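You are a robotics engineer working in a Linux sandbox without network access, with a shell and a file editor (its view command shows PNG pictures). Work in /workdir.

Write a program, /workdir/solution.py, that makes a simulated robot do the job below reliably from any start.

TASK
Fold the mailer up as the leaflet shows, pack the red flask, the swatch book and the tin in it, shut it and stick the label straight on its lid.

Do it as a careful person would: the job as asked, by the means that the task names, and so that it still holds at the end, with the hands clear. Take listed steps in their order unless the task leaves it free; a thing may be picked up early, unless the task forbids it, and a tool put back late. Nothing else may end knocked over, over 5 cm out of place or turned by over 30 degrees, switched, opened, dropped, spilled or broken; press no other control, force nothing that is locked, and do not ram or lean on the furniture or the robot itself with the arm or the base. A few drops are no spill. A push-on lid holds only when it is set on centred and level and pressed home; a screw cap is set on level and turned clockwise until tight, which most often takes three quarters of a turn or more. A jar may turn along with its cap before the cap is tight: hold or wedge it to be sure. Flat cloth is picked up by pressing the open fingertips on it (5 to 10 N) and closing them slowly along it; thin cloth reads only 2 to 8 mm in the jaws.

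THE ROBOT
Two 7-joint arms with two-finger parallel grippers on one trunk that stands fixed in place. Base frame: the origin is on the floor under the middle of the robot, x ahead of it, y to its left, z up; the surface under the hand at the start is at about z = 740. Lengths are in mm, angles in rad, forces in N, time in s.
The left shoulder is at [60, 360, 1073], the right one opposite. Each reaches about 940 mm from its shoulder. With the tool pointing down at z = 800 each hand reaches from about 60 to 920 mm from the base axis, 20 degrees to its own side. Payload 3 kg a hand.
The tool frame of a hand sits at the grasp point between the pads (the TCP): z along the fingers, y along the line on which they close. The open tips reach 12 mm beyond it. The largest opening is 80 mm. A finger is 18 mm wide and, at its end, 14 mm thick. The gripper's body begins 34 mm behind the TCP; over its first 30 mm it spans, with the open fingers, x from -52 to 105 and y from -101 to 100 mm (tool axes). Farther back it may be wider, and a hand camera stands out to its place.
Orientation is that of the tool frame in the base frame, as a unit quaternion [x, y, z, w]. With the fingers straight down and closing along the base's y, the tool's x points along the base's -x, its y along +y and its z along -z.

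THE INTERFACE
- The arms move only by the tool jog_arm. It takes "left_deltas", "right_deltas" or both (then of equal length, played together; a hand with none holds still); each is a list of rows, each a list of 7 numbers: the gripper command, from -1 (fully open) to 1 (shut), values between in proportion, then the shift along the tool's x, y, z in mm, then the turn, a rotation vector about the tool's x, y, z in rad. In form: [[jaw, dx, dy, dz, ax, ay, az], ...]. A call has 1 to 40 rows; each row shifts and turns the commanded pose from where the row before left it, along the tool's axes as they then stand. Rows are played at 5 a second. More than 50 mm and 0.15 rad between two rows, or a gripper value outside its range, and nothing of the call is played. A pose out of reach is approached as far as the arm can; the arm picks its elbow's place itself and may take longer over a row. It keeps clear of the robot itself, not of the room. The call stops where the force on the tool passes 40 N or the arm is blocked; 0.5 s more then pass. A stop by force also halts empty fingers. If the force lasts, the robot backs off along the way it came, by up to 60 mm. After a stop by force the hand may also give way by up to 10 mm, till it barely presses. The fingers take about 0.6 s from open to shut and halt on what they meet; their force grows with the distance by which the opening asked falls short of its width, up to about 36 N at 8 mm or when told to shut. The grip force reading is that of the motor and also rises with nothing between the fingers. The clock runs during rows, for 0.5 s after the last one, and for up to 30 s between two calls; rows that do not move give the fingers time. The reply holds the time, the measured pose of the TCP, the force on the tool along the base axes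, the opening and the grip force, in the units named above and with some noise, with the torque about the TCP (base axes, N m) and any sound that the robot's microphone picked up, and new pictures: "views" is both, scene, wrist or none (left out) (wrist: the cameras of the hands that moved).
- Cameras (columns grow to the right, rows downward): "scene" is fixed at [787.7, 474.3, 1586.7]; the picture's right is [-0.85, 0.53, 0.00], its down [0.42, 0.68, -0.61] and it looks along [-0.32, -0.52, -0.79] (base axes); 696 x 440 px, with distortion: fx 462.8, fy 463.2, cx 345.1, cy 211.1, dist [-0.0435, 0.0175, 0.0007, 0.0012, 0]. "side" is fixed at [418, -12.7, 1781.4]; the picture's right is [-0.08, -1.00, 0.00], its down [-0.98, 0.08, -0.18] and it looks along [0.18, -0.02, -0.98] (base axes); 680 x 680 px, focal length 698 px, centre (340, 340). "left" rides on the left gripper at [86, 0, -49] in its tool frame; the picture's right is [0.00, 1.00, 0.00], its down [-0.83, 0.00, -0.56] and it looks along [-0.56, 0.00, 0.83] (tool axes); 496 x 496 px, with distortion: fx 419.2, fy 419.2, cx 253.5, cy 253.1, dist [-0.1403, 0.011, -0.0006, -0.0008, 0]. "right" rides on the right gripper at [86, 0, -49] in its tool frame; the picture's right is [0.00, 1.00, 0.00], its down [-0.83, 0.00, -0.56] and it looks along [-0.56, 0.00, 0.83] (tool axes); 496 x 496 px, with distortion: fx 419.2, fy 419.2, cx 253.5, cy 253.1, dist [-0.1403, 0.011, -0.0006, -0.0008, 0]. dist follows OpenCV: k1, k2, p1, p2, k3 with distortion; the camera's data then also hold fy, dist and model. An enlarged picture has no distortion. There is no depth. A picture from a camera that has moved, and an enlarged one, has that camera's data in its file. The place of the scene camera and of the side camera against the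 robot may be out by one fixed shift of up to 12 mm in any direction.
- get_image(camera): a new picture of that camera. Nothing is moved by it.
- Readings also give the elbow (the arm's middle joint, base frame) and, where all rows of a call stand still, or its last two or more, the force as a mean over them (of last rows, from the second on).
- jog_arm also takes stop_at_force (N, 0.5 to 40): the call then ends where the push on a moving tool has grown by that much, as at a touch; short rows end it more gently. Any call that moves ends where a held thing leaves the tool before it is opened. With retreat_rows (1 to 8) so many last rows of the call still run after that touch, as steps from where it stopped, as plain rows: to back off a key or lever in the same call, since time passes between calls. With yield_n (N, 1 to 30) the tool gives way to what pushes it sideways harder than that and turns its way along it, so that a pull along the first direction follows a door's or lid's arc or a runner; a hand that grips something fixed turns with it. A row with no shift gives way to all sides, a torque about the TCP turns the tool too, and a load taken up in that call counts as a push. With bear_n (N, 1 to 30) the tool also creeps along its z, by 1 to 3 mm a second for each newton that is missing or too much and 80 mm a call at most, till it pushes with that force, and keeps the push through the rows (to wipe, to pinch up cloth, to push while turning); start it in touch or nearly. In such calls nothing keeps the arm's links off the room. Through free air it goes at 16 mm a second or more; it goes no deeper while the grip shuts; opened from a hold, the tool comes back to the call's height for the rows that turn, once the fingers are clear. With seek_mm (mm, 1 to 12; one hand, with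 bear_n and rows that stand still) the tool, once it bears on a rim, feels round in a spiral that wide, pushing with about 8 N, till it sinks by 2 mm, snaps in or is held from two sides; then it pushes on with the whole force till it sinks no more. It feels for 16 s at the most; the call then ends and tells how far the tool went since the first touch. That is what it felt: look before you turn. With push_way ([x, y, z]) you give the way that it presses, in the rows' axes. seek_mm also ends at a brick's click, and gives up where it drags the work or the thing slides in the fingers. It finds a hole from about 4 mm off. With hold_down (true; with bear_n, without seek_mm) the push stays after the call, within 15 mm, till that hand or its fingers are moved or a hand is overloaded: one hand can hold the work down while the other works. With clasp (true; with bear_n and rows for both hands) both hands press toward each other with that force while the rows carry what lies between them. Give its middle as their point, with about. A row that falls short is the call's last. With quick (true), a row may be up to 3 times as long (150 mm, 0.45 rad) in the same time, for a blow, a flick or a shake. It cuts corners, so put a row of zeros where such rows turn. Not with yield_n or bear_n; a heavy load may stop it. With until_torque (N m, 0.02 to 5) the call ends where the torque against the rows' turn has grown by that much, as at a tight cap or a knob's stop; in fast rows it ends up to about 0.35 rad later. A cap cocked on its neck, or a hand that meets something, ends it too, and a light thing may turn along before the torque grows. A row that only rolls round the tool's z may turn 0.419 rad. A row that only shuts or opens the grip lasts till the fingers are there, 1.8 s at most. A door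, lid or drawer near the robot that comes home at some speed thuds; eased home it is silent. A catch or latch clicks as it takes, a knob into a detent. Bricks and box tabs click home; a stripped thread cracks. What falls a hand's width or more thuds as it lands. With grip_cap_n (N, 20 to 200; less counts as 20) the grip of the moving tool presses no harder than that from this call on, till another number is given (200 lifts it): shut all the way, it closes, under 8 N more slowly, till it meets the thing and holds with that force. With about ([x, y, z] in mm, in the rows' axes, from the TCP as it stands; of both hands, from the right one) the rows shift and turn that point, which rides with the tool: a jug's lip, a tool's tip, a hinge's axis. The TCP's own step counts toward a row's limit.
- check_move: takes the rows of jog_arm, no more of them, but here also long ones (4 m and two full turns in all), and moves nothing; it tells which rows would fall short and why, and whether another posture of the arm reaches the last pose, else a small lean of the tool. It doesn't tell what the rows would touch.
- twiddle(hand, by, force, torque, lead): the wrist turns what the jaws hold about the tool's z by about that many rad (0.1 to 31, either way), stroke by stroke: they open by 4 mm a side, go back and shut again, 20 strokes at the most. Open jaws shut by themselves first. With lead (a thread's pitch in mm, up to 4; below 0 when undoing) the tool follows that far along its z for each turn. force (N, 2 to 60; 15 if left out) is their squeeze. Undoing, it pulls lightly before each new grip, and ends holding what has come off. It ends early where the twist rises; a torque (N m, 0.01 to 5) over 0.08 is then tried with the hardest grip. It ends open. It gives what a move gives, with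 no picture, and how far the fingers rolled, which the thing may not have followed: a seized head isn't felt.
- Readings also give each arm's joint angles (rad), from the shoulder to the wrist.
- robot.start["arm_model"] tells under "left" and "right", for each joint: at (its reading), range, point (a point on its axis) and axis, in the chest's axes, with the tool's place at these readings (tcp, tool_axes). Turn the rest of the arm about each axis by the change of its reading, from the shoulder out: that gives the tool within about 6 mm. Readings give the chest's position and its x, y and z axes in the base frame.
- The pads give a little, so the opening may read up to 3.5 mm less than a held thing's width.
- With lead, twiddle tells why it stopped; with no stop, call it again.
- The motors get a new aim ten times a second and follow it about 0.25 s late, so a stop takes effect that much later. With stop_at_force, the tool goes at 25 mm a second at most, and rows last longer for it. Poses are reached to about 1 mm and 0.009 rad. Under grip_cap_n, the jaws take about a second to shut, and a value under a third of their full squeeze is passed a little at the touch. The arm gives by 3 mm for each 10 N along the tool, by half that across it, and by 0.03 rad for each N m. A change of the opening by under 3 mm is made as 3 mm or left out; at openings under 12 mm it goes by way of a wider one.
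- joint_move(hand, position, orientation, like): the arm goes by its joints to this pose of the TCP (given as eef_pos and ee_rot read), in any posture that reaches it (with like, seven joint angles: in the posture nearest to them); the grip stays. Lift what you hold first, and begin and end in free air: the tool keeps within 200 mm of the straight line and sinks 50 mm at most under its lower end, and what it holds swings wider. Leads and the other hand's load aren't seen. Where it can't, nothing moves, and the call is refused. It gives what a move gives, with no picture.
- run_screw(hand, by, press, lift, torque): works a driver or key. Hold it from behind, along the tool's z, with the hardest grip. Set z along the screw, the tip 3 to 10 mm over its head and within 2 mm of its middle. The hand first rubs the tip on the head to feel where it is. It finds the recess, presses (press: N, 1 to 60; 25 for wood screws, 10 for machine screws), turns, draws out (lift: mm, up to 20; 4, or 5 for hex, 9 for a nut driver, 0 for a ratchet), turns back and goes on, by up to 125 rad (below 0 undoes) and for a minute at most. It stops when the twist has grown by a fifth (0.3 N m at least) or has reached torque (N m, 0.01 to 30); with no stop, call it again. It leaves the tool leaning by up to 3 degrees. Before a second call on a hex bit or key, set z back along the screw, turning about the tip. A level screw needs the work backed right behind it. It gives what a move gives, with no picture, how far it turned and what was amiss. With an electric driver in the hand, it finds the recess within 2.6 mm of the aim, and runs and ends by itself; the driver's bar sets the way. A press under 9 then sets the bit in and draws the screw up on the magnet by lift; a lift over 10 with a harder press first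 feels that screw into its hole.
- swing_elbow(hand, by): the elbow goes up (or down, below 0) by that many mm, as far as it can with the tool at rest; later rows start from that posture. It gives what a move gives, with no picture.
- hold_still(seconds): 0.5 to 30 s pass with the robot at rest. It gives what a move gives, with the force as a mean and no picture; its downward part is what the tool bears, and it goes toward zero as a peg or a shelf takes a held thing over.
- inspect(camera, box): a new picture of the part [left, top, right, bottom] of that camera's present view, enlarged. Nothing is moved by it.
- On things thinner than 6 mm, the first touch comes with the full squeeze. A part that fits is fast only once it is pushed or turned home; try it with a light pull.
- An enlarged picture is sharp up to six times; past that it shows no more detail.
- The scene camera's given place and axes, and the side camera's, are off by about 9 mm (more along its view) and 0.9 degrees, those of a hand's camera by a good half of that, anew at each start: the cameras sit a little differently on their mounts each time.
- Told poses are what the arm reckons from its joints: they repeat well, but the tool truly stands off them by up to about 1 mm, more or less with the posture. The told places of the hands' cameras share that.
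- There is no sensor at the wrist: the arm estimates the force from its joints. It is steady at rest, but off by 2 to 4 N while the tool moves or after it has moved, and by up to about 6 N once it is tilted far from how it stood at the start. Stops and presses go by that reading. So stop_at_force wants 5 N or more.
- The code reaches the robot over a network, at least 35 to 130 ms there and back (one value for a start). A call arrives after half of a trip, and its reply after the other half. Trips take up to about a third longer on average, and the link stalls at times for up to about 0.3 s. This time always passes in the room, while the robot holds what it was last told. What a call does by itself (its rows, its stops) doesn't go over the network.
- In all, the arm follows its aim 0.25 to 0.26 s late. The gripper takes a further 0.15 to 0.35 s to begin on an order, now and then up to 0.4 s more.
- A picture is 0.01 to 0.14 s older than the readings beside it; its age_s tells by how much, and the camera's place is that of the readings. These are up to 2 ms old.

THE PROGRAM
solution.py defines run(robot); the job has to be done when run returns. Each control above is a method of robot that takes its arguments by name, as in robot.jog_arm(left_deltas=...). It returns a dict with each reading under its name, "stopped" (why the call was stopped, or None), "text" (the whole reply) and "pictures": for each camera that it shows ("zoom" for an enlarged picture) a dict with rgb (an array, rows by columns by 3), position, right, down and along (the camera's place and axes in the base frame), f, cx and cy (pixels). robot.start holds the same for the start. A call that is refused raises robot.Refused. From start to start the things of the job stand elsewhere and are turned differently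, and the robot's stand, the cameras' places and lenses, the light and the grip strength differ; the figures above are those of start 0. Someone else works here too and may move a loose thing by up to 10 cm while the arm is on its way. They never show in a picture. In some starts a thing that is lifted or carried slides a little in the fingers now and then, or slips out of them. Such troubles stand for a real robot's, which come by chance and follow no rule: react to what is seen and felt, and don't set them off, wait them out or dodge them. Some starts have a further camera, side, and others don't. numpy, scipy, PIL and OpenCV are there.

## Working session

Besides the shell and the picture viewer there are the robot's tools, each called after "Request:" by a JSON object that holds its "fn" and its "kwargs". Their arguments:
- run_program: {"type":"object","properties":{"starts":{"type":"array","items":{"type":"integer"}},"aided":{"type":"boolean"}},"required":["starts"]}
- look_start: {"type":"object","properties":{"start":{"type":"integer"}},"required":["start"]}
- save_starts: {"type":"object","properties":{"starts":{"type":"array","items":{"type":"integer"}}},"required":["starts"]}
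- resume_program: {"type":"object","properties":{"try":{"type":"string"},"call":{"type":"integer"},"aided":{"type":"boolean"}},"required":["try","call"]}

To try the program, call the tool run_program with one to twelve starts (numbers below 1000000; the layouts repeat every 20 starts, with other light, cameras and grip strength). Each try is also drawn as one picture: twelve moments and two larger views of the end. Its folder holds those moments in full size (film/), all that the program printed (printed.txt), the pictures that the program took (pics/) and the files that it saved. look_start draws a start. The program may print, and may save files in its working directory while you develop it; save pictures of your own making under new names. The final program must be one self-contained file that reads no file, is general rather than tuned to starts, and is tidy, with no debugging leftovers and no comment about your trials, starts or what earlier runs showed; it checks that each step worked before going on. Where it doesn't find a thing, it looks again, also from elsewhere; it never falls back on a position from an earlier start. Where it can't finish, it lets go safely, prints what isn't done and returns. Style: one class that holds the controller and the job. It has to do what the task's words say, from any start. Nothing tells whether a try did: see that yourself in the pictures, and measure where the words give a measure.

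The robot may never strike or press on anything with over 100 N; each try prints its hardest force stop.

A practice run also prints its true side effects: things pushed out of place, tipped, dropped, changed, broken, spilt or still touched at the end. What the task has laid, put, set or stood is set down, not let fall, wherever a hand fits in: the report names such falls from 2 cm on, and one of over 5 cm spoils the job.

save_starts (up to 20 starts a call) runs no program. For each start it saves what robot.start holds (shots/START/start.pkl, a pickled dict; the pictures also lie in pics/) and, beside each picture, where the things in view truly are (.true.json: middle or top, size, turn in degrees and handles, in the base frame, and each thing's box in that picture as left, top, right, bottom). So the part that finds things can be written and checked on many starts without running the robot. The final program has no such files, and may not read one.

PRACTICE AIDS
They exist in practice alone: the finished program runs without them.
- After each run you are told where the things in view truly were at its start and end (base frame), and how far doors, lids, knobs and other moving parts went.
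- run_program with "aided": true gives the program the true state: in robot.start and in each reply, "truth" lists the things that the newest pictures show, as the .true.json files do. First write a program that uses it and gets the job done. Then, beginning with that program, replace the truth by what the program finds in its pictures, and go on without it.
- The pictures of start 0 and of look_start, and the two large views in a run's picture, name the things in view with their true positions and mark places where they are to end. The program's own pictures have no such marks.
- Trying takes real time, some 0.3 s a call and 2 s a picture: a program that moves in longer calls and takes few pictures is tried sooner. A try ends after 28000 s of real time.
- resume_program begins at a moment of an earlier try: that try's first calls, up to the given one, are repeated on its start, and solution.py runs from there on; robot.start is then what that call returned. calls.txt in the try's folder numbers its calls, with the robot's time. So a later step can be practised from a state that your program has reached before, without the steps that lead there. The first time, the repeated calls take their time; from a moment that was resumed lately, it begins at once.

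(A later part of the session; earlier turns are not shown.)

```bash
cd /workdir; cat src/65_things.py src/85_close.py
```

```text
    # ------------------------------------------------------------------ seeing the other things

    def spot(self, name, view, around, half, lift=0):
        """Looks for a thing within half of a point; returns its likeness and its x, y and yaw."""
        colour, height, _ = LOOKS[name]
        image = colour(view["rgb"])
        plain = float(np.median(image))
        image[view["hidden"] > 0] = plain
        place, yaws = vec(*around[:2], 0), np.arange(0, 180 if name == "swatch book" else 360, 8)
        for reach, step in ((half, 3), ((5, 5), 0.5)):
            patch = seen_from_above(cv2.GaussianBlur(image, (0, 0), step / 3), self.camera(view),
                                    raised(on_table(*place[:2], 0), height + lift),
                                    *(np.add(reach, 68) // step * step), step, plain)
            likeness, offset, yaw = best_match(name, patch, [0] if name == "tin" else yaws, step)
            place, yaws = vec(*(place[:2] + offset), yaw), yaw + np.arange(-5, 5.1, 0.5)
        return likeness, place

    def find_things(self, views, names):
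        """Searches the whole table for these things; returns the names of those it didn't find."""
        missed = []
        for name in names:
            likeness, place = max((self.spot(name, v, (520, -200 * SIDE[v["hand"]]), (360, 450)) for v in views),
                                  key=lambda match: match[0])
            if likeness > LIKE:
                self.things[name] = place
            else:
                missed.append(name)
        return missed

    def map_table(self, views):
        """Finds the table's front edge, and the room around all that is neither table nor of the job."""
        free = self.cells(self.place, BLANK, 14)
        for view in views:
            red, green, blue = cv2.split(cv2.GaussianBlur(view["rgb"], (0, 0), 1.5))
            slope = np.hypot(*np.gradient(np.log(green + 0.1)))
            plain = (slope < 0.016) & (np.abs(red - blue) < 0.15 * green) & (green > 0.4) & (view["hidden"] == 0)
            labels, _ = ndimage.label(ndimage.binary_opening(plain, iterations=2))
            sizes = np.bincount(labels.ravel()) * (np.arange(labels.max() + 1) > 0)
            table = ndimage.binary_dilation((sizes > 0.2 * sizes.max())[labels], iterations=3)
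            free |= seen_from_above(table.astype(np.uint8), self.camera(view), MAP_FRAME, *MAP_HALF, CELL) > 0
        self.edge = MAP[np.argmax(free.mean(axis=1) > 0.45), 0, 0]
        for name, place in self.things.items():
            free |= self.cells(place, [footprint(name)], 50 if name == "label" else 25)
        free |= (MAP[..., 0] < self.edge + 15)
        labels, _ = ndimage.label(~free)
        free |= (np.bincount(labels.ravel()) < 40)[labels]
        self.room = ndimage.distance_transform_edt(free) * CELL

    @staticmethod
    def cells(place, zone, margin):
        """The cells of the map that lie in a zone of rectangles, or within margin of it."""
        x, y, _ = np.moveaxis(apply(np.linalg.inv(on_table(*place)), MAP), 2, 0)
        return np.any([(x > x0 - margin) & (x < x1 + margin) & (y > y0 - margin) & (y < y1 + margin)
                       for x0, x1, y0, y1, _ in zone], axis=0)

    def overview(self, shift=0):
        """A picture from each hand, from high over its half of the table."""
        for hand in self.last_first(HANDS):
            self.travel(hand, viewpoint((490 + shift, -260 * SIDE[hand], TABLE), 180, 15, 620))
        return [self.snap(hand) for hand in HANDS]

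    def locate(self, names, views=None):
        """Finds these things on the table, from elsewhere too where it has to."""
        for shift in (0, 150, 70):
            names = self.find_things(views or self.overview(shift), names)
            views = None
            if not names:
                return
        raise RuntimeError("not found: " + ", ".join(names))

    def survey(self):
        """Finds the blank, uses it to calibrate the hands' cameras, and maps the table."""
        views = self.overview()
        if self.find_blank(views) < 0.6 and self.find_blank(views := self.overview(120)) < 0.6:
            raise RuntimeError("the mailer isn't found")
        middle, close = apply(on_table(*self.place), (0, 70, 0)), []
        self.park("right")
        for hand in HANDS:
            close += itertools.islice(self.outlooks(hand, middle, 15, 440, (100, -35, 60, 0)), 2)
            self.park(hand)
        self.mount = {hand: np.zeros(6) for hand in HANDS}
        self.fit(views + close, {}, (16, 12, 8, 5, 3, 3), calibrate=True)
        if min(self.fit([view], {}, (3,)) for view in close) < 0.5 or self.fit(close, {}, (3, 3)) < 0.65:
            raise RuntimeError("the pictures of the mailer don't agree")
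        self.locate(LOOKS, views)
        self.map_table(views + close)

    # ------------------------------------------------------------------ wings, tuck and lid

    def place_box(self):
        """Sets the box where the hands reach its lid for all that is left to do."""
        self.let_go({})
        self.park(*HANDS)
        rest, push = shutting_paths()
        works = [("right", tuck_path(1), [wing_path(-1)]), ("left", tuck_path(-1), [wing_path(1)]),
                 ("left", rest, [push])]
        ways = [(cost, [self.laying(slant), *works]) for cost, slant in self.peelings()[:2]]
        self.set_at(self.place_for(discs(CLOSING_ZONE), *ways), discs(CLOSING_ZONE), {})

    def hold_tuck(self, hand):
        self.approach(hand, tuck_path(SIDE[hand]), 70, [wing_path(-SIDE[hand])])
        self.work(hand, tuck_grip(SIDE[hand]), mm=20)
        if not 1.5 < self.grip(hand, 0) < 5:
            raise RuntimeError("the tuck isn't in the fingers")

    def bend_wing(self, hand):
        """Sweeps a wing round and pinches it against the lid; the left one less, as it is held longer."""
        side, pinch = SIDE[hand], (158, 16.1) if hand == "left" else (161, 14.4)
        self.go(hand, wing_path(side), then=[tuck_path(1)] * (hand == "left"))
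        self.work(hand, [wing_push(side, 0, gap=15, radius=70), wing_push(side, 0, gap=15)])
        self.work(hand, [wing_push(side, a) for a in np.linspace(0, 130, 21)], mm=10, wait=1)
        self.work(hand, [wing_push(side, *key) for key in np.linspace((130, 40), pinch, 8)], wait=3)
        self.dwell(8)

    def release_wing(self, hand):
        side = SIDE[hand]
        self.work(hand, [wing_push(side, 161, 28)] + [wing_push(side, a) for a in np.linspace(140, 80, 7)]
                  + [wing_push(side, 80, gap=50), wing_push(side, 0, gap=15, radius=140, tilt=45, height=150)])
        self.angles[hand + " wing"] = 92

    def fold_right_wing(self):
        scan = {"right wing": range(0, 121, 15)}
        self.let_go(scan)
        if self.angles["right wing"] < 75:
            self.park("right")
            self.hold_tuck("left")
            self.bend_wing("right")
            self.release_wing("right")
            self.grip("left", 50)
            self.work("left", tuck_grip(-1, above=55))
            self.look("left", "right", scan=scan)
        if self.angles["right wing"] < 75:
            raise RuntimeError("the right wing isn't folded")

    def fold_left_wing_and_tuck(self):
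        """The left hand folds its wing and, pinching it, holds the lid for the right to fold the tuck."""
        scan = {"left wing": range(0, 121, 15), "tuck": range(0, 100, 10)}
        self.let_go(scan)
        self.park("left")
        self.hold_tuck("right")
        self.bend_wing("left")
        self.work("right", [tuck_grip(1, a) for a in np.linspace(0, 72, 16)], wait=10)
        self.work("right", [tuck_grip(1, a) for a in np.linspace(72, 34, 6)], wait=1)
        self.grip("right", 60)
        self.work("right", [tuck_grip(1, 34, 50), raised(tuck_push(34, 12)[0], 45), tuck_push(34, 12)])
        self.work("right", [tuck_push(a) for a in np.linspace(34, 122, 16)], mm=10, wait=2)
        self.dwell(8)
        self.work("right", [tuck_push(a) for a in np.linspace(122, 60, 7)] + [raised(tuck_push(60, 10)[0], 50)])
        self.angles["tuck"] = 70
        self.release_wing("left")
        self.look("left", "right", scan=scan)
        if self.angles["left wing"] < 75 or self.angles["tuck"] < 55:
            raise RuntimeError("the left wing or the tuck isn't folded")

    def swing_lid(self):
        """Swings the lid down and steers its tuck in behind the front wall."""
        lid = self.angles["lid"]
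        self.work("right", lid_push(lid, 99, 80, 12))
        self.work("right", [lid_push(a, np.interp(a, (0, 48), (99, 95)), 80) for a in np.linspace(lid, 48, 16)]
                  + [lid_push(48, 95, 56)], mm=12, wait=3)
        keys = [(50, 66), (56, 90), (60, 109), (64, 114), (71, 109)]
        for pair, count in zip(zip(keys, keys[1:]), (5, 5, 3, 5)):
            self.work("right", [lid_straddle(*key, 56) for key in ramp(pair, [count])], mm=5, wait=1)
        self.work("right", [lid_push(*key, 56) for key in ramp([(71, 52), (78, 62), (88, 62)], (5, 5))], mm=5, wait=2)

    def shut(self):
        """The left hand holds the box down; the right shuts the lid and presses it home."""
        scan, (resting, pushing) = {"lid": range(-20, 101, 10)}, shutting_paths()
        self.look(*HANDS, scan=scan)
        self.park("right")
        self.approach("left", resting, 60, [pushing])
        self.work("left", box_rest(91, 68))
        self.go("right", [raised(lid_push(self.angles["lid"], 99, 80, 12)[0], 70), *pushing[1:]], 80)
        self.work("left", box_rest(91, 52), mm=1.5, wait=2)
        if self.angles["lid"] < 72:
            self.swing_lid()
        front = lid_push(90, 90, 56)[0]
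        self.work("right", [raised(np.linalg.inv(on_table(*self.place)) @ self.aim["right"], 20), raised(front, 32)], 56)
        sunk = self.feel("right", front, (0, 0, -1), range(-30, 10, 3), 8)
        self.dwell(5)
        self.work("right", raised(front, 70), mm=20)
        self.work("left", [box_rest(91, 70), box_rest(150, 100)], mm=15)
        self.angles.update(lid=90, tuck=90)
        self.look("left", "right", scan=scan)
        if sunk < -4 or self.angles["lid"] < 84:
            raise RuntimeError("the lid isn't shut")

    # ------------------------------------------------------------------ the label

    def feeder_frame(self):
        """The frame of the label's free end."""
        return on_table(*self.things["label"]) @ pose((0, -38, 75))

    def peelings(self):
        """Pairs of a cost and a slant at which the label can be taken, the best first."""
        frame, options = self.feeder_frame(), []
        for slant, cost in ((50, 0), (58, 30), (35, 50), (65, 150), (-50, 20), (-35, 30), (-58, 50)):
            hand, path = label_hands(slant)[0], posed(frame, peeling_path(slant))
            spots = hand_discs(path[2][0], 30)
            cost += self.plan(hand, path)[0] + 3 * max(self.overlaps(spots[spots[:, 2] < 90])["fixed"] + 10, 0) ** 2
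            if np.isfinite(cost) and self.is_in_reach(hand, over(path[0][0])):
                options.append((cost, slant))
        return sorted(options)

    @staticmethod
    def laying(slant):
        """The work of laying the label."""
        lay, press = label_paths(slant)
        return label_hands(slant)[0], lay, [press]

    def peel_label(self):
        """Takes the label by the end that overhangs the feeder, unless it was taken before."""
        def at(y, z, opening=30):
            return label_grip(self.slant, y, z, 40, opening)

        def on_feeder():
            likeness, seen = self.spot("label", self.snap(hand), place, (20, 20))
            return likeness > LIKE - 0.15 and np.linalg.norm((seen - place)[:2]) < 7

        target = (*self.things["label"][:2], TABLE + 75)
        for hand in HANDS[::-1]:
            self.park(OTHER[hand])
            views = self.outlooks(hand, target, 10, 280, (0, 50, -50, 100))
            matches = (self.spot("label", view, self.things["label"], (110, 110)) for view in views)
            place = next((place for likeness, place in matches if likeness > LIKE - 0.05), None)
            if place is not None:
                break
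        else:
            if self.has_label:
                return
            self.locate(["label"])
            raise RuntimeError("the label isn't where it was")
        self.things["label"], self.has_label = place, False
        self.park(*HANDS)
        self.slant = self.choose([(cost, [(*self.laying(slant), on_table(*self.place))], slant)
                                  for cost, slant in self.peelings()], "the label is out of reach")
        hand, path, frame = label_hands(self.slant)[0], peeling_path(self.slant), self.feeder_frame()
        self.travel(hand, path, frame=frame)
        if not on_feeder():
            raise RuntimeError("the label was moved")
        self.move(hand, path[1:3], frame=frame, mm=25)
        self.move(hand, at(0, -3), frame=frame, mm=8, wait=1)
        self.move(hand, [at(0.5, 4), at(2, 9), at(4, 13)], frame=frame, mm=2, wait=1)
        self.has_label = True
        with contextlib.suppress(RuntimeError):          # the jolt of the jaws as they meet may stop the call
            self.move(hand, [at(4, 13, w) for w in np.linspace(30, 0, 11)], frame=frame, wait=4)
        self.move(hand, at(4, 13, 0), frame=frame, mm=3, wait=3)
        self.move(hand, [at(9, 28, 0), at(20, 45, 0), at(25, 90, 0)], frame=frame, mm=3, wait=1)
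        self.move(hand, path[0][0], frame=frame, mm=12, rad=0.08)
        if on_feeder():
            raise RuntimeError("the label didn't come off the feeder")

    def lay_label(self):
        """Lays the label on the lid, where the other hand holds it as the first lets go."""
        def at(*key):
            return label_lay(self.slant, *key)

        def press(*point):
            return label_press(self.slant, *point)

        (hand, presser), (laying, pressing) = label_hands(self.slant), label_paths(self.slant)
        self.park(hand)
        self.look(presser)
        self.park(presser)
        self.go(hand, laying, then=[pressing])
        self.work(hand, at(21, 62, 40), mm=20)
        keys = ((21, 52, 40), (16, 45, 42), (12, 38, 46), (10.5, 31, 52), (11, 25, 58), (12.5, 22, 60))
        self.work(hand, [at(*key) for key in keys], mm=2, wait=3)
        self.go(presser, pressing, 0)
        self.work(presser, [press(40, 20, 75), press(16, 20, 63)], mm=20)
        self.work(presser, press(16, 20, 53.5), mm=1.5, wait=3)
        self.work(hand, [at(12.5, 22, 60, w) for w in np.linspace(0, 16, 5)], wait=3)
        for y in (-2, -12):
            self.work(hand, at(y, 20, 60, 16), mm=2, wait=1)
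        self.work(hand, [at(-40, 40, 60, 16), at(-90, 130, 60, 16)], mm=35)
        for y in (26, 0, -26):
            self.move(presser, [raised(self.aim[presser], 12), on_table(*self.place) @ press(0, y, 64, 40)], mm=13)
            self.work(presser, press(0, y, 52.5, 40), mm=2, wait=1)
        self.work(presser, [press(0, -26, 70, 40), press(82, 0, 190, 60)])

    def has_straight_label(self):
        """Looks whether the label lies on the lid, and straight."""
        hand, target = label_hands(self.slant)[1], apply(on_table(*self.place), (label_x(self.slant), 0, 57))
        for view in itertools.chain([self.snap(hand)], self.outlooks(hand, target, 15, 280, (60, 100))):
            likeness, place = self.spot("label", view, target, (35, 35), -18)
            if likeness > LIKE - 0.2 and abs(wrap(2 * (place[2] - self.place[2]))) < 20:
                return True
        return False

    def stick_label(self):
        self.peel_label()
        self.lay_label()
        if not self.has_straight_label():
            raise RuntimeError("the label isn't straight on the lid")
```

```bash
cd /workdir; ps aux | grep -v grep | grep python | head; ls -la tmp/o1.txt tmp/o2.txt; cat src/75_items.py src/90_job.py
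```

```text
-rw-r--r-- 1 agent agent 0 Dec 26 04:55 tmp/o1.txt
-rw-r--r-- 1 agent agent 0 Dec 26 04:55 tmp/o2.txt

    # ------------------------------------------------------------------ handling the items

    def grasps(self, name, lean):
        """Costs and poses of the ways to take an item with the tool at that lean."""
        (x, y, yaw), options = self.things[name], []
        grasp = pose((12 * (name != "tin"), 0, GRASP_HEIGHT[name]), upright(0, lean))
        for angle in range(0, 360, 30 if name == "tin" else 180):
            tool = on_table(x, y, yaw + 90 + angle) @ grasp
            spots = hand_discs(tool, 2 * ITEMS[name][0] + 14)
            cost = sum((0.5 if other in ITEMS else 3) * max(depth + 6, 0) ** 2
                       for other, depth in self.overlaps(spots).items() if other != name)
            cost += 15 * (name == "red flask" and angle > 0) + 0.05 * abs(wrap(heading(tool[:3, 0]) - 160))
            clash = self.card_clash(spots)
            options.append((cost + 3 * clash ** 2 if clash < 6 else np.inf, tool))
        return options

    def is_hemmed_in(self, name):
        """Whether the mailer stands in the way of most grasps of an item."""
        return np.mean([np.isinf(cost) for cost, _ in self.grasps(name, 0)]) > 0.6

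    def back_off(self, name):
        """Carries the mailer straight away from an item."""
        places, card = self.place + grid(range(-180, 181, 20), range(-180, 181, 20), (0,)), self.card_discs(4)
        ways = np.linspace(self.place, places, 9, axis=1)[:, 1:]
        gaps = np.linalg.norm(shifted(card[card[:, 2] > 20], places)[..., :2] - self.things[name][:2], axis=2)
        costs = (self.crowding(shifted(card, ways[:, 1:]).reshape(len(ways), -1, 4), 3000)
                 + self.overhang(places, grid((-93, 93), (-57, 57)), 15) + (130 - gaps.min(axis=1)).clip(0) ** 2
                 + np.linalg.norm(places - self.place, axis=1) + np.linalg.norm((places - WORK_PLACE)[:, :2], axis=1))
        self.take_along(ways[costs.argmin()], list(itertools.product(HANDS, (-1, 1))))
        self.let_go({})

    def card_clash(self, spots):
        """How deep these discs reach into the panels of the mailer that stand up."""
        card = shifted(self.card_discs(1), self.place)[0]
        gaps = np.linalg.norm(spots[:, None, :2] - card[:, :2], axis=2) - spots[:, 3:] - 4
        return max(0, -np.where(card[:, 2] > spots[:, 2:3].clip(6), gaps, 0).min())

    def reach_for(self, name, ways):
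        """Brings a hand over an item in the best of the ways (cost, hand, lean, poses to carry it through).

        Returns that hand, those poses and the grasp.
        """
        for _ in range(4):
            options, grasps = [], {lean: self.grasps(name, lean) for _, _, lean, _ in ways}
            for cost, hand, lean, onward in ways:
                for clash, tool in grasps[lean]:
                    path = [raised(tool, 85), tool, *self.low_route(hand, raised(tool, 26), onward[0]), *onward]
                    options.append((cost + clash + 3 * len(path), [(hand, path)], (hand, lean, onward, path)))
            hand, lean, onward, path = self.choose(options, f"the {name} is out of reach")
            self.park(OTHER[hand])
            self.travel(hand, path, 2 * ITEMS[name][0] + 14)
            likeness, place = self.spot(name, self.snap(hand), self.things[name], (30, 30))
            if likeness < LIKE - 0.12:
                self.locate([name])
                self.park(*HANDS)
                continue
            moved, self.things[name] = np.linalg.norm((place - self.things[name])[:2]), place
            if moved < 8:
                return hand, onward, min((tool for _, tool in self.grasps(name, lean)),
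                                         key=lambda tool: apart(tool, path[1])[1])
        raise RuntimeError(f"the {name} isn't seen well")

    def is_still_there(self, name, hand):
        """Looks from close by, where the fingers hide part of it, whether an item lies as it did."""
        likeness, place = self.spot(name, self.snap(hand), self.things[name], (15, 15))
        return likeness > LIKE / 2 and np.linalg.norm((place - self.things[name])[:2]) < 11

    def pick_up(self, name, ways):
        """Takes an item just off the table; returns the hand, its way on and the item's place in its frame."""
        self.park(*HANDS)
        for _ in range(2):
            hand, onward, tool = self.reach_for(name, ways)
            self.move(hand, raised(tool, 28), mm=20)
            if self.is_still_there(name, hand):
                break
        self.move(hand, tool, mm=8, wait=1)
        if abs(self.grip(hand, 0) - 2 * ITEMS[name][0]) > 5:
            raise RuntimeError(f"the {name} isn't in the fingers")
        self.carry(hand, name, [raised(tool, 26)], 8)
        return hand, onward, np.linalg.inv(tool) @ on_table(*self.things[name])

    def carry(self, hand, name, path, mm):
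        """Moves an item along a path and checks that it is still held."""
        self.move(hand, path, mm=mm, wait=1, loaded=True)
        if abs(self.state[hand + "_opening"] - 2 * ITEMS[name][0]) > 5:
            raise RuntimeError(f"the {name} slipped")

    def low_route(self, hand, start, goal):
        """A level way for a hand, with its lean kept, from a pose to above or below another."""
        lean = pose(rotation=upright(heading(start[:3, 0])).T @ start[:3, :3])
        route = self.route(hand, start @ lean.T, goal @ lean.T)
        return [raised(tool, start[2, 3] - tool[2, 3]) @ lean for tool in route]

    def clear_route(self, hand, goal):
        """The low route to a goal, or one over the mailer where that is in the way of the hand or its item."""
        route = self.low_route(hand, self.aim[hand], goal)
        for tool, _ in self.cut(hand, route, 25, 0.2)[2:]:
            if self.card_clash(np.vstack([hand_discs(tool, 50), (*tool[:2, 3], 24, 35)])) > 10:
                return [over(self.aim[hand]), *map(over, route), route[-1]]
        return route

    def from_shoulder(self, places):
        return np.linalg.norm(places[..., :2] - self.arms["left"]["points"][0, :2], axis=-1)

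    def put_aside(self, name, spots):
        """Moves an item to a free place, away from these discs and from where the mailer will be."""
        if self.is_hemmed_in(name):
            self.back_off(name)
        places = grid(np.arange(max(self.edge + 45, 300), 800, 15), np.arange(60, 560, 15), (180, 150, 120, 90))
        own = np.vstack([hand_discs(pose((0, 0, TABLE + 19), upright(0)), 70), discs([(-58, 34, -26, 26, 0)])])
        costs = self.crowding(shifted(own, places), 3000, name)
        for zone, weight in ((spots, 3), (self.future_discs(), 0.15)):
            gaps = cKDTree(zone[zone[:, 2] < 20, :2]).query(shifted(own[own[:, 2] < 20], places)[..., :2])[0]
            costs += weight * (42 - gaps.min(axis=1)).clip(0) ** 2
        costs += 0.3 * np.linalg.norm((places - self.things[name])[:, :2], axis=1) + 0.2 * (180 - places[:, 2])
        costs += 8 * (np.abs(self.from_shoulder(places) - 540) - 160).clip(0)
        ways = []
        for (cost, (x, y, yaw)), hand, lean in itertools.product(unlike(costs, places, 5), HANDS, (0, 15, -15)):
            goal = pose((x, y, TABLE + GRASP_HEIGHT[name]), upright(yaw, lean))
            ways.append((cost + 2 * abs(lean) + 30 * (hand == "right"), hand, lean, [goal, over(goal)]))
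        hand, (goal, _), held = self.pick_up(name, ways)
        self.carry(hand, name, self.clear_route(hand, goal), 25)
        self.carry(hand, name, [raised(goal, 6)], 8)
        self.move(hand, goal, mm=2, wait=1)
        self.grip(hand, 2 * ITEMS[name][0] + 14)
        self.move(hand, raised(goal, 85), mm=20)
        lies = goal @ held
        self.things[name] = vec(*lies[:2, 3], heading(lies[:3, 0]))

    def future_discs(self):
        """Where the mailer and the hands are likely to need the table later on."""
        flaps = discs([(-211, 211, -62, 66, 0)])
        zones = [shifted(discs(BLANK), self.place)]
        if self.angles["back"] < 45:
            _, place = min((self.places_for_back(hand)[0] for hand in HANDS), key=lambda option: option[0])
            zones.append(shifted(discs(BLANK + BACK_ZONE), place))
        for zone in (discs(SIDE_ZONE, side) for side in (-1, 1)):
            zones.append(shifted(np.vstack([zone, flaps]), self.best_places(zone, WORK_PLACE, 21)[0][1]))
        return np.hstack(zones)[0]

    def lies_in_box(self, name):
        """Looks into the box for an item."""
        frame = on_table(*self.place)
        for side in (0, 25):
            self.travel("left", frame @ viewpoint((0, 0, 20), -90 - side, 8 + side / 3, 330))
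            view = self.snap("left")
            likeness, place = max((self.spot(name, view, self.place, (75, 75), lift) for lift in (CARD, CARD + 18)),
                                  key=lambda match: match[0])
            x, y, _ = apply(np.linalg.inv(frame), (*place[:2], 0))
            if likeness > LIKE - 0.1 and abs(x) < 72 and abs(y) < 35:
                return True
        return False

    def spread(self):
        """With the fingers that have laid the swatch book, pushes it and the flask apart for the tin."""
        (x, z), start = PLACE_IN_BOX["swatch book"], self.jaws["left"]
        self.work("left", [(in_box(x - (w - start) / 2, z), w) for w in np.linspace(start, 64, 8)], wait=3)
        self.work("left", in_box(x - 13, 50), mm=10)
        self.work("left", in_box(-1, 50, -8), 0, wait=3)
        self.work("left", in_box(-1, z, -8), mm=6)
        self.work("left", [(in_box(w / 5 - 1, z, -8), w) for w in np.linspace(0, 28, 8)], wait=3)

    def pack(self, name):
        """Lays an item in its place in the box; where that is taken, on top of what is there."""
        self.look(*HANDS)
        if name not in self.things:
            if self.lies_in_box(name):
                return
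            self.locate([name])
        if self.from_shoulder(self.things[name]) < CRAMPED or self.is_hemmed_in(name):
            self.put_aside(name, shifted(discs([(-260, 120, -120, 150, 0)]), place := self.place)[0])
            self.set_at(place, discs(CLOSING_ZONE), {})
        frame, (x, z), top = on_table(*self.place), PLACE_IN_BOX[name], GRASP_HEIGHT[name] + 25
        start = apply(np.linalg.inv(frame), (*self.things[name][:2], 0))
        onward = posed(frame, [in_box(min(start[0], -230), 45, start[1]), in_box(-230, 45, -50),
                               in_box(-200, 100, -50), in_box(x, 100, -50), in_box(x, 100), in_box(x, 82)])
        self.pick_up(name, [(0, "left", 0, onward)])
        del self.things[name]
        self.carry("left", name, self.clear_route("left", onward[0]) + onward[1:2], 25)
        self.carry("left", name, onward[2:], 25)
        self.carry("left", name, [frame @ in_box(x, top)], 6)
        taken = np.isfinite(self.feel("left", in_box(x, top), (0, 0, -1), np.linspace(0, top - z, 7)))
        self.grip("left", 2 * ITEMS[name][0] + 6)
        if name == "swatch book" and not taken:
            self.spread()
        self.move("left", raised(self.aim["left"], 24), mm=10)
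        self.work("left", [in_box(x, 100), in_box(x, 110, -50)])
        if not self.lies_in_box(name):
            raise RuntimeError(f"the {name} isn't in the box")

    # ------------------------------------------------------------------ the job

    def attempt(self, step, *arguments):
        """Runs a step; where it goes wrong, clears the hands and has it start over from what it sees."""
        troubled, self.troubled = self.troubled, False
        for tries_left in reversed(range(self.tries)):
            try:
                step(*arguments)
                break
            except (RuntimeError, self.robot.Refused) as trouble:
                self.report(trouble)
                self.withdraw()
                self.troubled = True
                if not tries_left:
                    raise
        self.troubled = troubled

    @staticmethod
    def report(trouble):
        print("Trouble:", trouble)

    def steps(self):
        return [("finding the things", self.survey), ("the front wall", self.fold_front),
                ("the back wall", self.fold_back), ("the left ears", self.fold_left_ears),
                ("the right side", self.fold_side, "right"), ("the left side", self.fold_side, "left"),
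                ("placing the box", self.place_box), ("the right wing", self.fold_right_wing),
                ("the left wing and the tuck", self.fold_left_wing_and_tuck),
                *(("packing the " + name, self.pack, name) for name in ITEMS),
                ("shutting the lid", self.shut), ("the label", self.stick_label)]

    def run(self):
        steps = self.steps()
        with contextlib.suppress(RuntimeError, self.robot.Refused):
            while steps:
                self.attempt(*steps[0][1:])
                steps.pop(0)
        self.withdraw()
        if steps:
            print("Not done:", ", ".join(name for name, *_ in steps))
        else:
            print("The mailer is folded, packed, shut and labelled.")


def run(robot):
    MailerJob(robot).run()
```

```bash
cd /workdir; cat src/80_fold.py; grep -n "def floor_press" -A12 src/45_poses.py
```

```text
    # ------------------------------------------------------------------ front and back wall

    def plan_front(self):
        """The lifting hand, the X where both hands work, the lifter's rotation, and both paths."""
        frame, options = on_table(*self.place), []
        for lean, tilt, lifter, x, side in itertools.product((0, 12, -12), (2, 7), HANDS, (28, -28), (1, -1)):
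            rotation = turn("x", -tilt) @ upright(toward(side), lean)
            hold = [floor_press(x, 46, z, 90, 30) for z in (70, 17)]
            lift = [front_finger(x, rotation, y, z) for y, z in ((-140, 70), (-118, 0), (-89, 42), (-26, 27))]
            if tilt > 5 or apply(frame @ lift[1], grid((-9, 9), (-54, 54), (TIP,)))[:, 0].min() > ROBOT_FRONT:
                crowding = sum(self.crowding(hand_discs(frame @ tool, 80)) for tool in (hold[1], lift[1]))
                options.append((2 * abs(lean) + 6 * tilt + crowding / 5, [(OTHER[lifter], hold, [lift], frame)],
                                (lifter, x, rotation, hold, lift)))
        return self.choose(options, "the front wall is out of reach")

    def find_edge(self, hand, touch, way):
        """Feels for the table, and then for an edge of the card along Y in that way.

        touch is the pose that is expected to meet both; returns the shift that makes it do so.
        """
        outside = pose((0, -8 * way, 0)) @ touch
        self.work(hand, raised(outside, 8), mm=12)
        height = 5.1 - self.feel(hand, raised(outside, 4), (0, 0, -1), range(9))
        if height < -0.7:                                # the card reaches over the table's edge
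            height = 0.5
        self.work(hand, raised(outside, height + 0.5), wait=1)
        along = self.feel(hand, pose((0, -4 * way, height)) @ touch, (0, way, 0), range(12)) - 4
        if np.isinf(along):
            raise RuntimeError("the edge of the card isn't felt")
        return pose((0, way * along, height))

    def fold_front(self):
        """One hand holds the floor down; the other lifts the front wall by its edge and overbends it."""
        def at(y, z):
            return shift @ front_finger(x, rotation, y, z)

        def arc(angle, radius):
            return at(-56.5 - radius * cos(angle), radius * sin(angle))

        def hold(z):
            return floor_press(x, 46, z, 90, 30)

        scan = {"front": range(0, 100, 10)}
        self.look(*HANDS, scan=scan)
        self.make_room(shifted(discs(FRONT_ZONE), self.place))
        self.park(*HANDS)
        lifter, x, rotation, holding, lifting = self.plan_front()
        holder, shift = OTHER[lifter], pose((0, 0, 0.5))
        self.approach(holder, holding, 80, [lifting])
        self.work(holder, hold(30), mm=20)
        self.approach(lifter, lifting, 80)
        self.work(holder, hold(23), mm=15)
        self.work(holder, hold(10.3), mm=2, wait=1)
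        if self.angles["front"] < 12:
            shift = self.find_edge(lifter, front_finger(x, rotation, -111.5, 0), 1)
            self.work(lifter, [arc(a, 53.5 + a / 100) for a in np.arange(0, 53, 2.5)], wait=5)
            self.work(lifter, [arc(a, 54) for a in range(48, 24, -4)] + [arc(20, 57), arc(16, 62)], wait=1)
        self.work(lifter, [at(-117, 8), at(-108, 8)], mm=15)
        self.work(lifter, [arc(a, np.interp(a, (12, 45, 90), (51, 46, 41))) for a in range(15, 141, 5)], wait=2)
        self.dwell(8)
        self.work(lifter, [arc(a, 41) for a in range(130, 79, -10)] + [at(-100, 42), at(-140, 70)])
        self.work(holder, hold(22), mm=3)
        self.work(holder, hold(70), mm=20)
        self.park(lifter)
        self.angles["front"] = 80
        self.look(holder, lifter, scan=scan)
        if self.angles["front"] < 60:
            raise RuntimeError("the front wall isn't up")

    def take_hold(self, hand, side, path, then):
        """Grips the front wall near its end on that side, in a posture that suits the paths to come."""
        top = -56.5 - 28 * cos(self.angles["front"])
        self.approach(hand, [wall_grip(side, top, 130, 88), *path], 50, then)
        self.work(hand, wall_grip(side, top, 36), mm=15)
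        self.work(hand, [(wall_grip(side, -57.7, 36), 20)], mm=3)
        if not 1.5 < self.grip(hand, 0) < 5:
            raise RuntimeError("the front wall isn't in the fingers")
        self.holder, self.angles["front"] = hand, 88

    def let_go(self, scan):
        """Lets go of the mailer and looks at it, where it was held or there was trouble."""
        if self.holder:
            self.grip(self.holder, 40)
            self.move(self.holder, raised(self.aim[self.holder], 50), mm=15)
        if self.holder or self.troubled:
            self.holder = None
            self.look(*self.last_first(HANDS), scan=scan)

    def is_at(self, place):
        return np.linalg.norm((place - self.place)[:2]) + 2 * abs(wrap(place[2] - self.place[2])) < 5

    def take_along(self, way, holds, after=(), then=()):
        """Carries the mailer along a list of places, and keeps hold of it.

        holds lists the hands and the sides that may be gripped.  At the last place, that hand will take
        the path after, and the other hand the paths then.
        """
        def carried(side, places):
            return [on_table(*place) @ wall_grip(side, -57.7, 39) for place in [self.place, *places]]

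        self.park(*HANDS)
        here, there, options = on_table(*self.place), on_table(*way[-1]), []
        then = [posed(np.linalg.inv(here) @ there, later) for later in then]
        for rank, (hand, side) in enumerate(holds):
            path = posed(np.linalg.inv(here), carried(side, way[1::3]) + posed(there, list(after)))
            options.append((10 * rank, [(hand, path, then, here)], (hand, side, path)))
        hand, side, path = self.choose(options, "the mailer can't be carried there")
        self.take_hold(hand, side, path, then)
        if not self.is_at(way[-1]):
            self.move(hand, carried(side, way), mm=15, rad=0.08, loaded=True)
            self.place = np.r_[way[-1, :2], wrap(way[-1, 2])]
            self.work(hand, wall_grip(side, -57.7, 36), mm=2, wait=1)

    def clear_way(self, goal, zone):
        """A way for the mailer to a goal, after room was made along it and in a zone there."""
        for _ in range(3):
            start, way = self.place, self.way_to(goal)
            self.make_room(np.vstack([*shifted(self.card_discs(3), way), shifted(zone, goal)[0]]))
            if self.is_at(start):
                return way
        raise RuntimeError("there is no way for the mailer")

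    def set_at(self, goal, zone, scan):
        """Leaves the mailer standing free at a goal, with room in a zone."""
        way = self.clear_way(goal, zone)
        if not self.is_at(goal):
            self.take_along(way, sorted(itertools.product(HANDS, (-1, 1)), key=lambda hold: (
                hold[1] * SIDE[hold[0]] * sin(way[len(way) // 2, 2]))))
            self.let_go(scan)
        self.park(*HANDS)

    def fold_back(self):
        """Lifts the lid by its edge, raises the back wall under it in two goes and overbends it."""
        scan = {"back": range(0, 100, 10), "lid": range(-20, 50, 10), "front": range(50, 100, 10)}
        self.let_go(scan)
        self.park(*HANDS)
        lifter, goal = self.plan_back()
        holder, side = OTHER[lifter], SIDE[lifter]
        self.set_at(goal, discs(BACK_ZONE), scan)
        holding, lifting = back_paths(side)
        self.approach(holder, holding, 80, [lifting])
        self.work(holder, [back_hold(-15, 50), back_hold(-15, 30)], mm=12)
        self.approach(lifter, lifting, 0)
        self.work(holder, back_hold(-36, 23), mm=12)
        self.work(holder, back_hold(-36, 9.5), mm=2, wait=1)
        if self.angles["back"] + self.angles["lid"] < 10:
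            shift = self.find_edge(lifter, tuck_edge(side, 0, 0, 0, 0), -1)
            keys = ramp([(0, 0, 0, 1.3), (4, 4, 1.4, 1.3), (7, 8, 3, 1.8), (7, 38, 5, 1.3), (3, 16, 2, 1.3)], (6, 3, 8, 4))
            path = [shift @ tuck_edge(side, *key) for key in keys]
            self.work(lifter, path[:17], wait=2)
            self.work(lifter, path[17:] + [raised(tuck_edge(side, 0, 0, 0, -12), 43)])
        if self.angles["back"] < 25:
            self.work(lifter, [behind_lid(290, 36, 20), lid_swing(6, 222), lid_swing(6, 214),
                               *map(lid_swing, (8, 10, 13, 16, 20, 25, *range(30, 103, 6)))], wait=2)
            self.work(lifter, [lid_swing(a, 198) for a in range(96, 40, -8)] + [behind_lid(240, 110, 20)])
        self.work(lifter, behind_lid(240, 30))
        self.work(lifter, [behind_lid(y, z) for y, z in ((190, 12), (136, 10), (115, 27), (88, 41), (68, 46))], mm=15)
        self.work(lifter, [back_push(a) for a in np.linspace(85, 155, 18)], wait=2)
        self.dwell(12)
        self.work(lifter, [back_push(a) for a in range(140, 79, -10)] + [behind_lid(150, 46), behind_lid(220, 60)], wait=2)
        self.work(holder, back_hold(-36, 30), mm=4)
        self.work(holder, [back_hold(-15, 32), back_hold(-20, 70), back_hold(-60, 120)])
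        self.angles.update(back=84, lid=-12, front=70)
        self.park(holder)
        self.look(lifter, holder, scan=scan)
        if self.angles["back"] < 72:
            raise RuntimeError("the back wall isn't up")

    # ------------------------------------------------------------------ ears and sides

    def hold_for(self, hand, zone, after, then):
        """Has the other hand hold the mailer where this one has room in a zone and reaches the paths then."""
        spots, holder = discs(zone, SIDE[hand]), OTHER[hand]
        self.park(*HANDS)
        way = self.clear_way(self.place_for(spots, (0, [(holder, after, then)])), spots)
        self.take_along(way, [(holder, SIDE[holder])], after, then)

    def fold_ear(self, hand, end):
        side, name = SIDE[hand], "back" if end > 0 else "front"

        def push(angle, **options):
            return ear_push(side, end, self.angles[name], angle, **options)[0]

        start = ear_start(side, end, self.angles[name])
        self.work(hand, [raised(start, 50), start], mm=30)
        self.work(hand, [push(0, gap=6)] + [push(a) for a in np.linspace(0, 140, 21)], mm=10, wait=2)
        self.dwell(8)
        self.work(hand, [push(a) for a in np.linspace(140, 65, 7)] + [push(65, gap=12), raised(push(65, gap=12), 50)])
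        self.angles[f"{hand} {name} ear"] = 82

    def fold_ears(self, hand):
        """Folds in both ears on a hand's side of the mailer, which the other hand holds."""
        ears = {f"{hand} front ear": -1, f"{hand} back ear": 1}
        for _ in range(3):
            self.look(hand, scan={ear: range(0, 91, 15) for ear in ears})
            open_ears = [end for ear, end in ears.items() if self.angles[ear] < 55]
            if not open_ears:
                return
            self.go(hand, [step for end in open_ears for step in ear_path(SIDE[hand], end)], 80)
            for end in open_ears:
                self.fold_ear(hand, end)
        raise RuntimeError(f"the {hand} ears aren't in")

    def fold_left_ears(self):
        self.let_go({"left front ear": range(0, 91, 15), "left back ear": range(0, 91, 15)})
        self.hold_for("left", EAR_ZONE, tipping_path(-1)[:1], [ear_path(-1, -1) + ear_path(-1, 1)])
        self.fold_ears("left")

    def roll_over(self, hand):
        """Tips the box onto the side flap of this hand, which breaks that flap's first crease."""
        holder, side = OTHER[hand], SIDE[hand]
        held = np.linalg.inv(on_table(*self.place)) @ self.aim[holder]
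        self.park(hand)
        self.work(holder, [tipped(side, a) @ held for a in np.linspace(0, 62, 16)[1:]], wait=15, loaded=True)
        self.angles[hand + " wall"] = 24
        self.work(holder, [tipped(side, a) @ held for a in (*np.linspace(62, 4, 15), 2, 1, 0)], wait=2, loaded=True)

    def raise_side(self, hand):
        """Raises the outer wall, and bends the lining over the ears."""
        side, wall = SIDE[hand], np.clip(self.angles[hand + " wall"], 18, 55)
        self.go(hand, side_path(side))
        self.work(hand, flap_edge(side, wall - 2, -14, 15), mm=25)
        keys = ramp([(wall - 2, -14, 15), (wall, 2, 18), (wall + 15, 3, 22), (70, 3, 22)], (4, 5, 7))
        self.work(hand, [flap_edge(side, *key) for key in keys], wait=1)
        keys = ramp([(70, 3, 3, 35, 0), (90, 8, 6, 35, 20), (90, 25, 8, 35, 56), (90, 58, 8, 38, 56)], (5, 6, 6))
        self.work(hand, [flap_face(side, *key) for key in keys[:11]], mm=8, wait=2)
        self.work(hand, [flap_face(side, *key) for key in keys[11:]], mm=8, wait=2)
        self.work(hand, flap_pinch(side, 102, 46, 56, 22), mm=3, rad=0.06, wait=1)

    def catch_side(self, hand):
        """Gathers a side that was rolled before and has sprung open."""
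        side = SIDE[hand]
        x = 105 + 30 * cos(self.angles[hand + " wall"]) / sin(max(self.angles[hand + " wall"], 25))
        self.go(hand, [flap_pinch(side, x + 20, 120, 80, 22), *side_path(side)[3:]])
        self.work(hand, flap_pinch(side, x + 10, 34, 80, 22), mm=12)
        self.work(hand, flap_pinch(side, 98, 38, 80, 22), mm=4, wait=1)

    def roll_in(self, hand):
        """Rolls the lining down inside, between the closing jaws."""
        for key in ((98, 36, 48, 20), (96, 34, 42, 8), (96.5, 31, 34, -4), (97, 27, 28, -8),
                    (96.5, 24, 22, -5), (95.5, 22, 16, -1), (94.5, 21, 11, 3)):
            self.work(hand, flap_pinch(SIDE[hand], *key), mm=3, rad=0.06, wait=1)

    def bear_down(self, hand):
        """Presses a rolled side down with the palm."""
        height = 24
        for _ in range(4):
            self.work(hand, astride(SIDE[hand], height), mm=1.5, wait=5)
            height -= (32 - np.linalg.norm(self.state[hand + "_contact_force"])) / 3
            height = max(height, self.measured(hand)[2, 3] - TABLE - 16)
        self.work(hand, astride(SIDE[hand], 31), mm=3)

    def latch(self, hand):
        """Keeps the tabs over their slots with a loose grip, presses until they click, and presses them home."""
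        opening = 9.1
        for _ in range(10):
            self.work(hand, astride(SIDE[hand], 31), 14, mm=3, wait=2)
            if self.clicked:
                self.bear_down(hand)
                break
            self.move(hand, opening=opening, wait=5)
            tight = self.state[hand + "_finger_force"] > 22
            opening += 0.3 if tight else -0.1
            if not tight:
                self.bear_down(hand)
        self.grip(hand, 34)
        self.work(hand, astride(SIDE[hand], 110), mm=25)

    def roll_side(self, hand):
        """Folds in the ears on a hand's side, and rolls the side over them."""
        side, (wall, top, lining) = SIDE[hand], (f"{hand} {part}" for part in ("wall", "top", "lining"))
        scan = {wall: range(0, 91, 10), top: range(0, 91, 15), lining: range(0, 121, 15)} if self.troubled else {}
        self.let_go(scan)
        self.hold_for(hand, SIDE_ZONE, tipping_path(side), [ear_path(side, -1) + ear_path(side, 1), side_path(side)])
        if self.angles[wall] < 15:
            self.fold_ears(hand)
            self.roll_over(hand)
        self.look(hand, scan=scan or {wall: range(10, 50, 10)})
        if self.angles[top] + self.angles[lining] < 50:
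            self.raise_side(hand)
        else:
            self.catch_side(hand)
        self.angles.update({wall: 50, top: 40, lining: 70})
        self.roll_in(hand)

    def fold_side(self, hand):
        self.clicked &= self.troubled
        if not self.clicked:
            self.roll_side(hand)
            self.latch(hand)
        if not self.clicked:
            raise RuntimeError(f"the {hand} side didn't latch")
        self.angles.update({f"{hand} {part}": angle for part, angle in LATCHED.items()}, back=88)
33:def floor_press(x, y, z, yaw, lean):
34-    return pose((x, y, z), upright(yaw, -lean))
35-
36-
37-def front_finger(x, rotation, y, z):
38-    """The open hand with the lowest outer corner of its rear finger at x, y and z."""
39-    tip = touching((x, y, z), rotation, (0, 54 * np.sign(rotation[1, 1]), TIP))
40-    return raised(tip, 9 * abs(rotation[2, 0]))
41-
42-
43-def tuck_edge(side, back, lid, tuck, squeeze):
44-    """The shut fingers' side against the free edge of the tuck."""
45-    (y, z), normal = on_chain(LID_CHAIN, (back, lid, tuck), 212.5)
```

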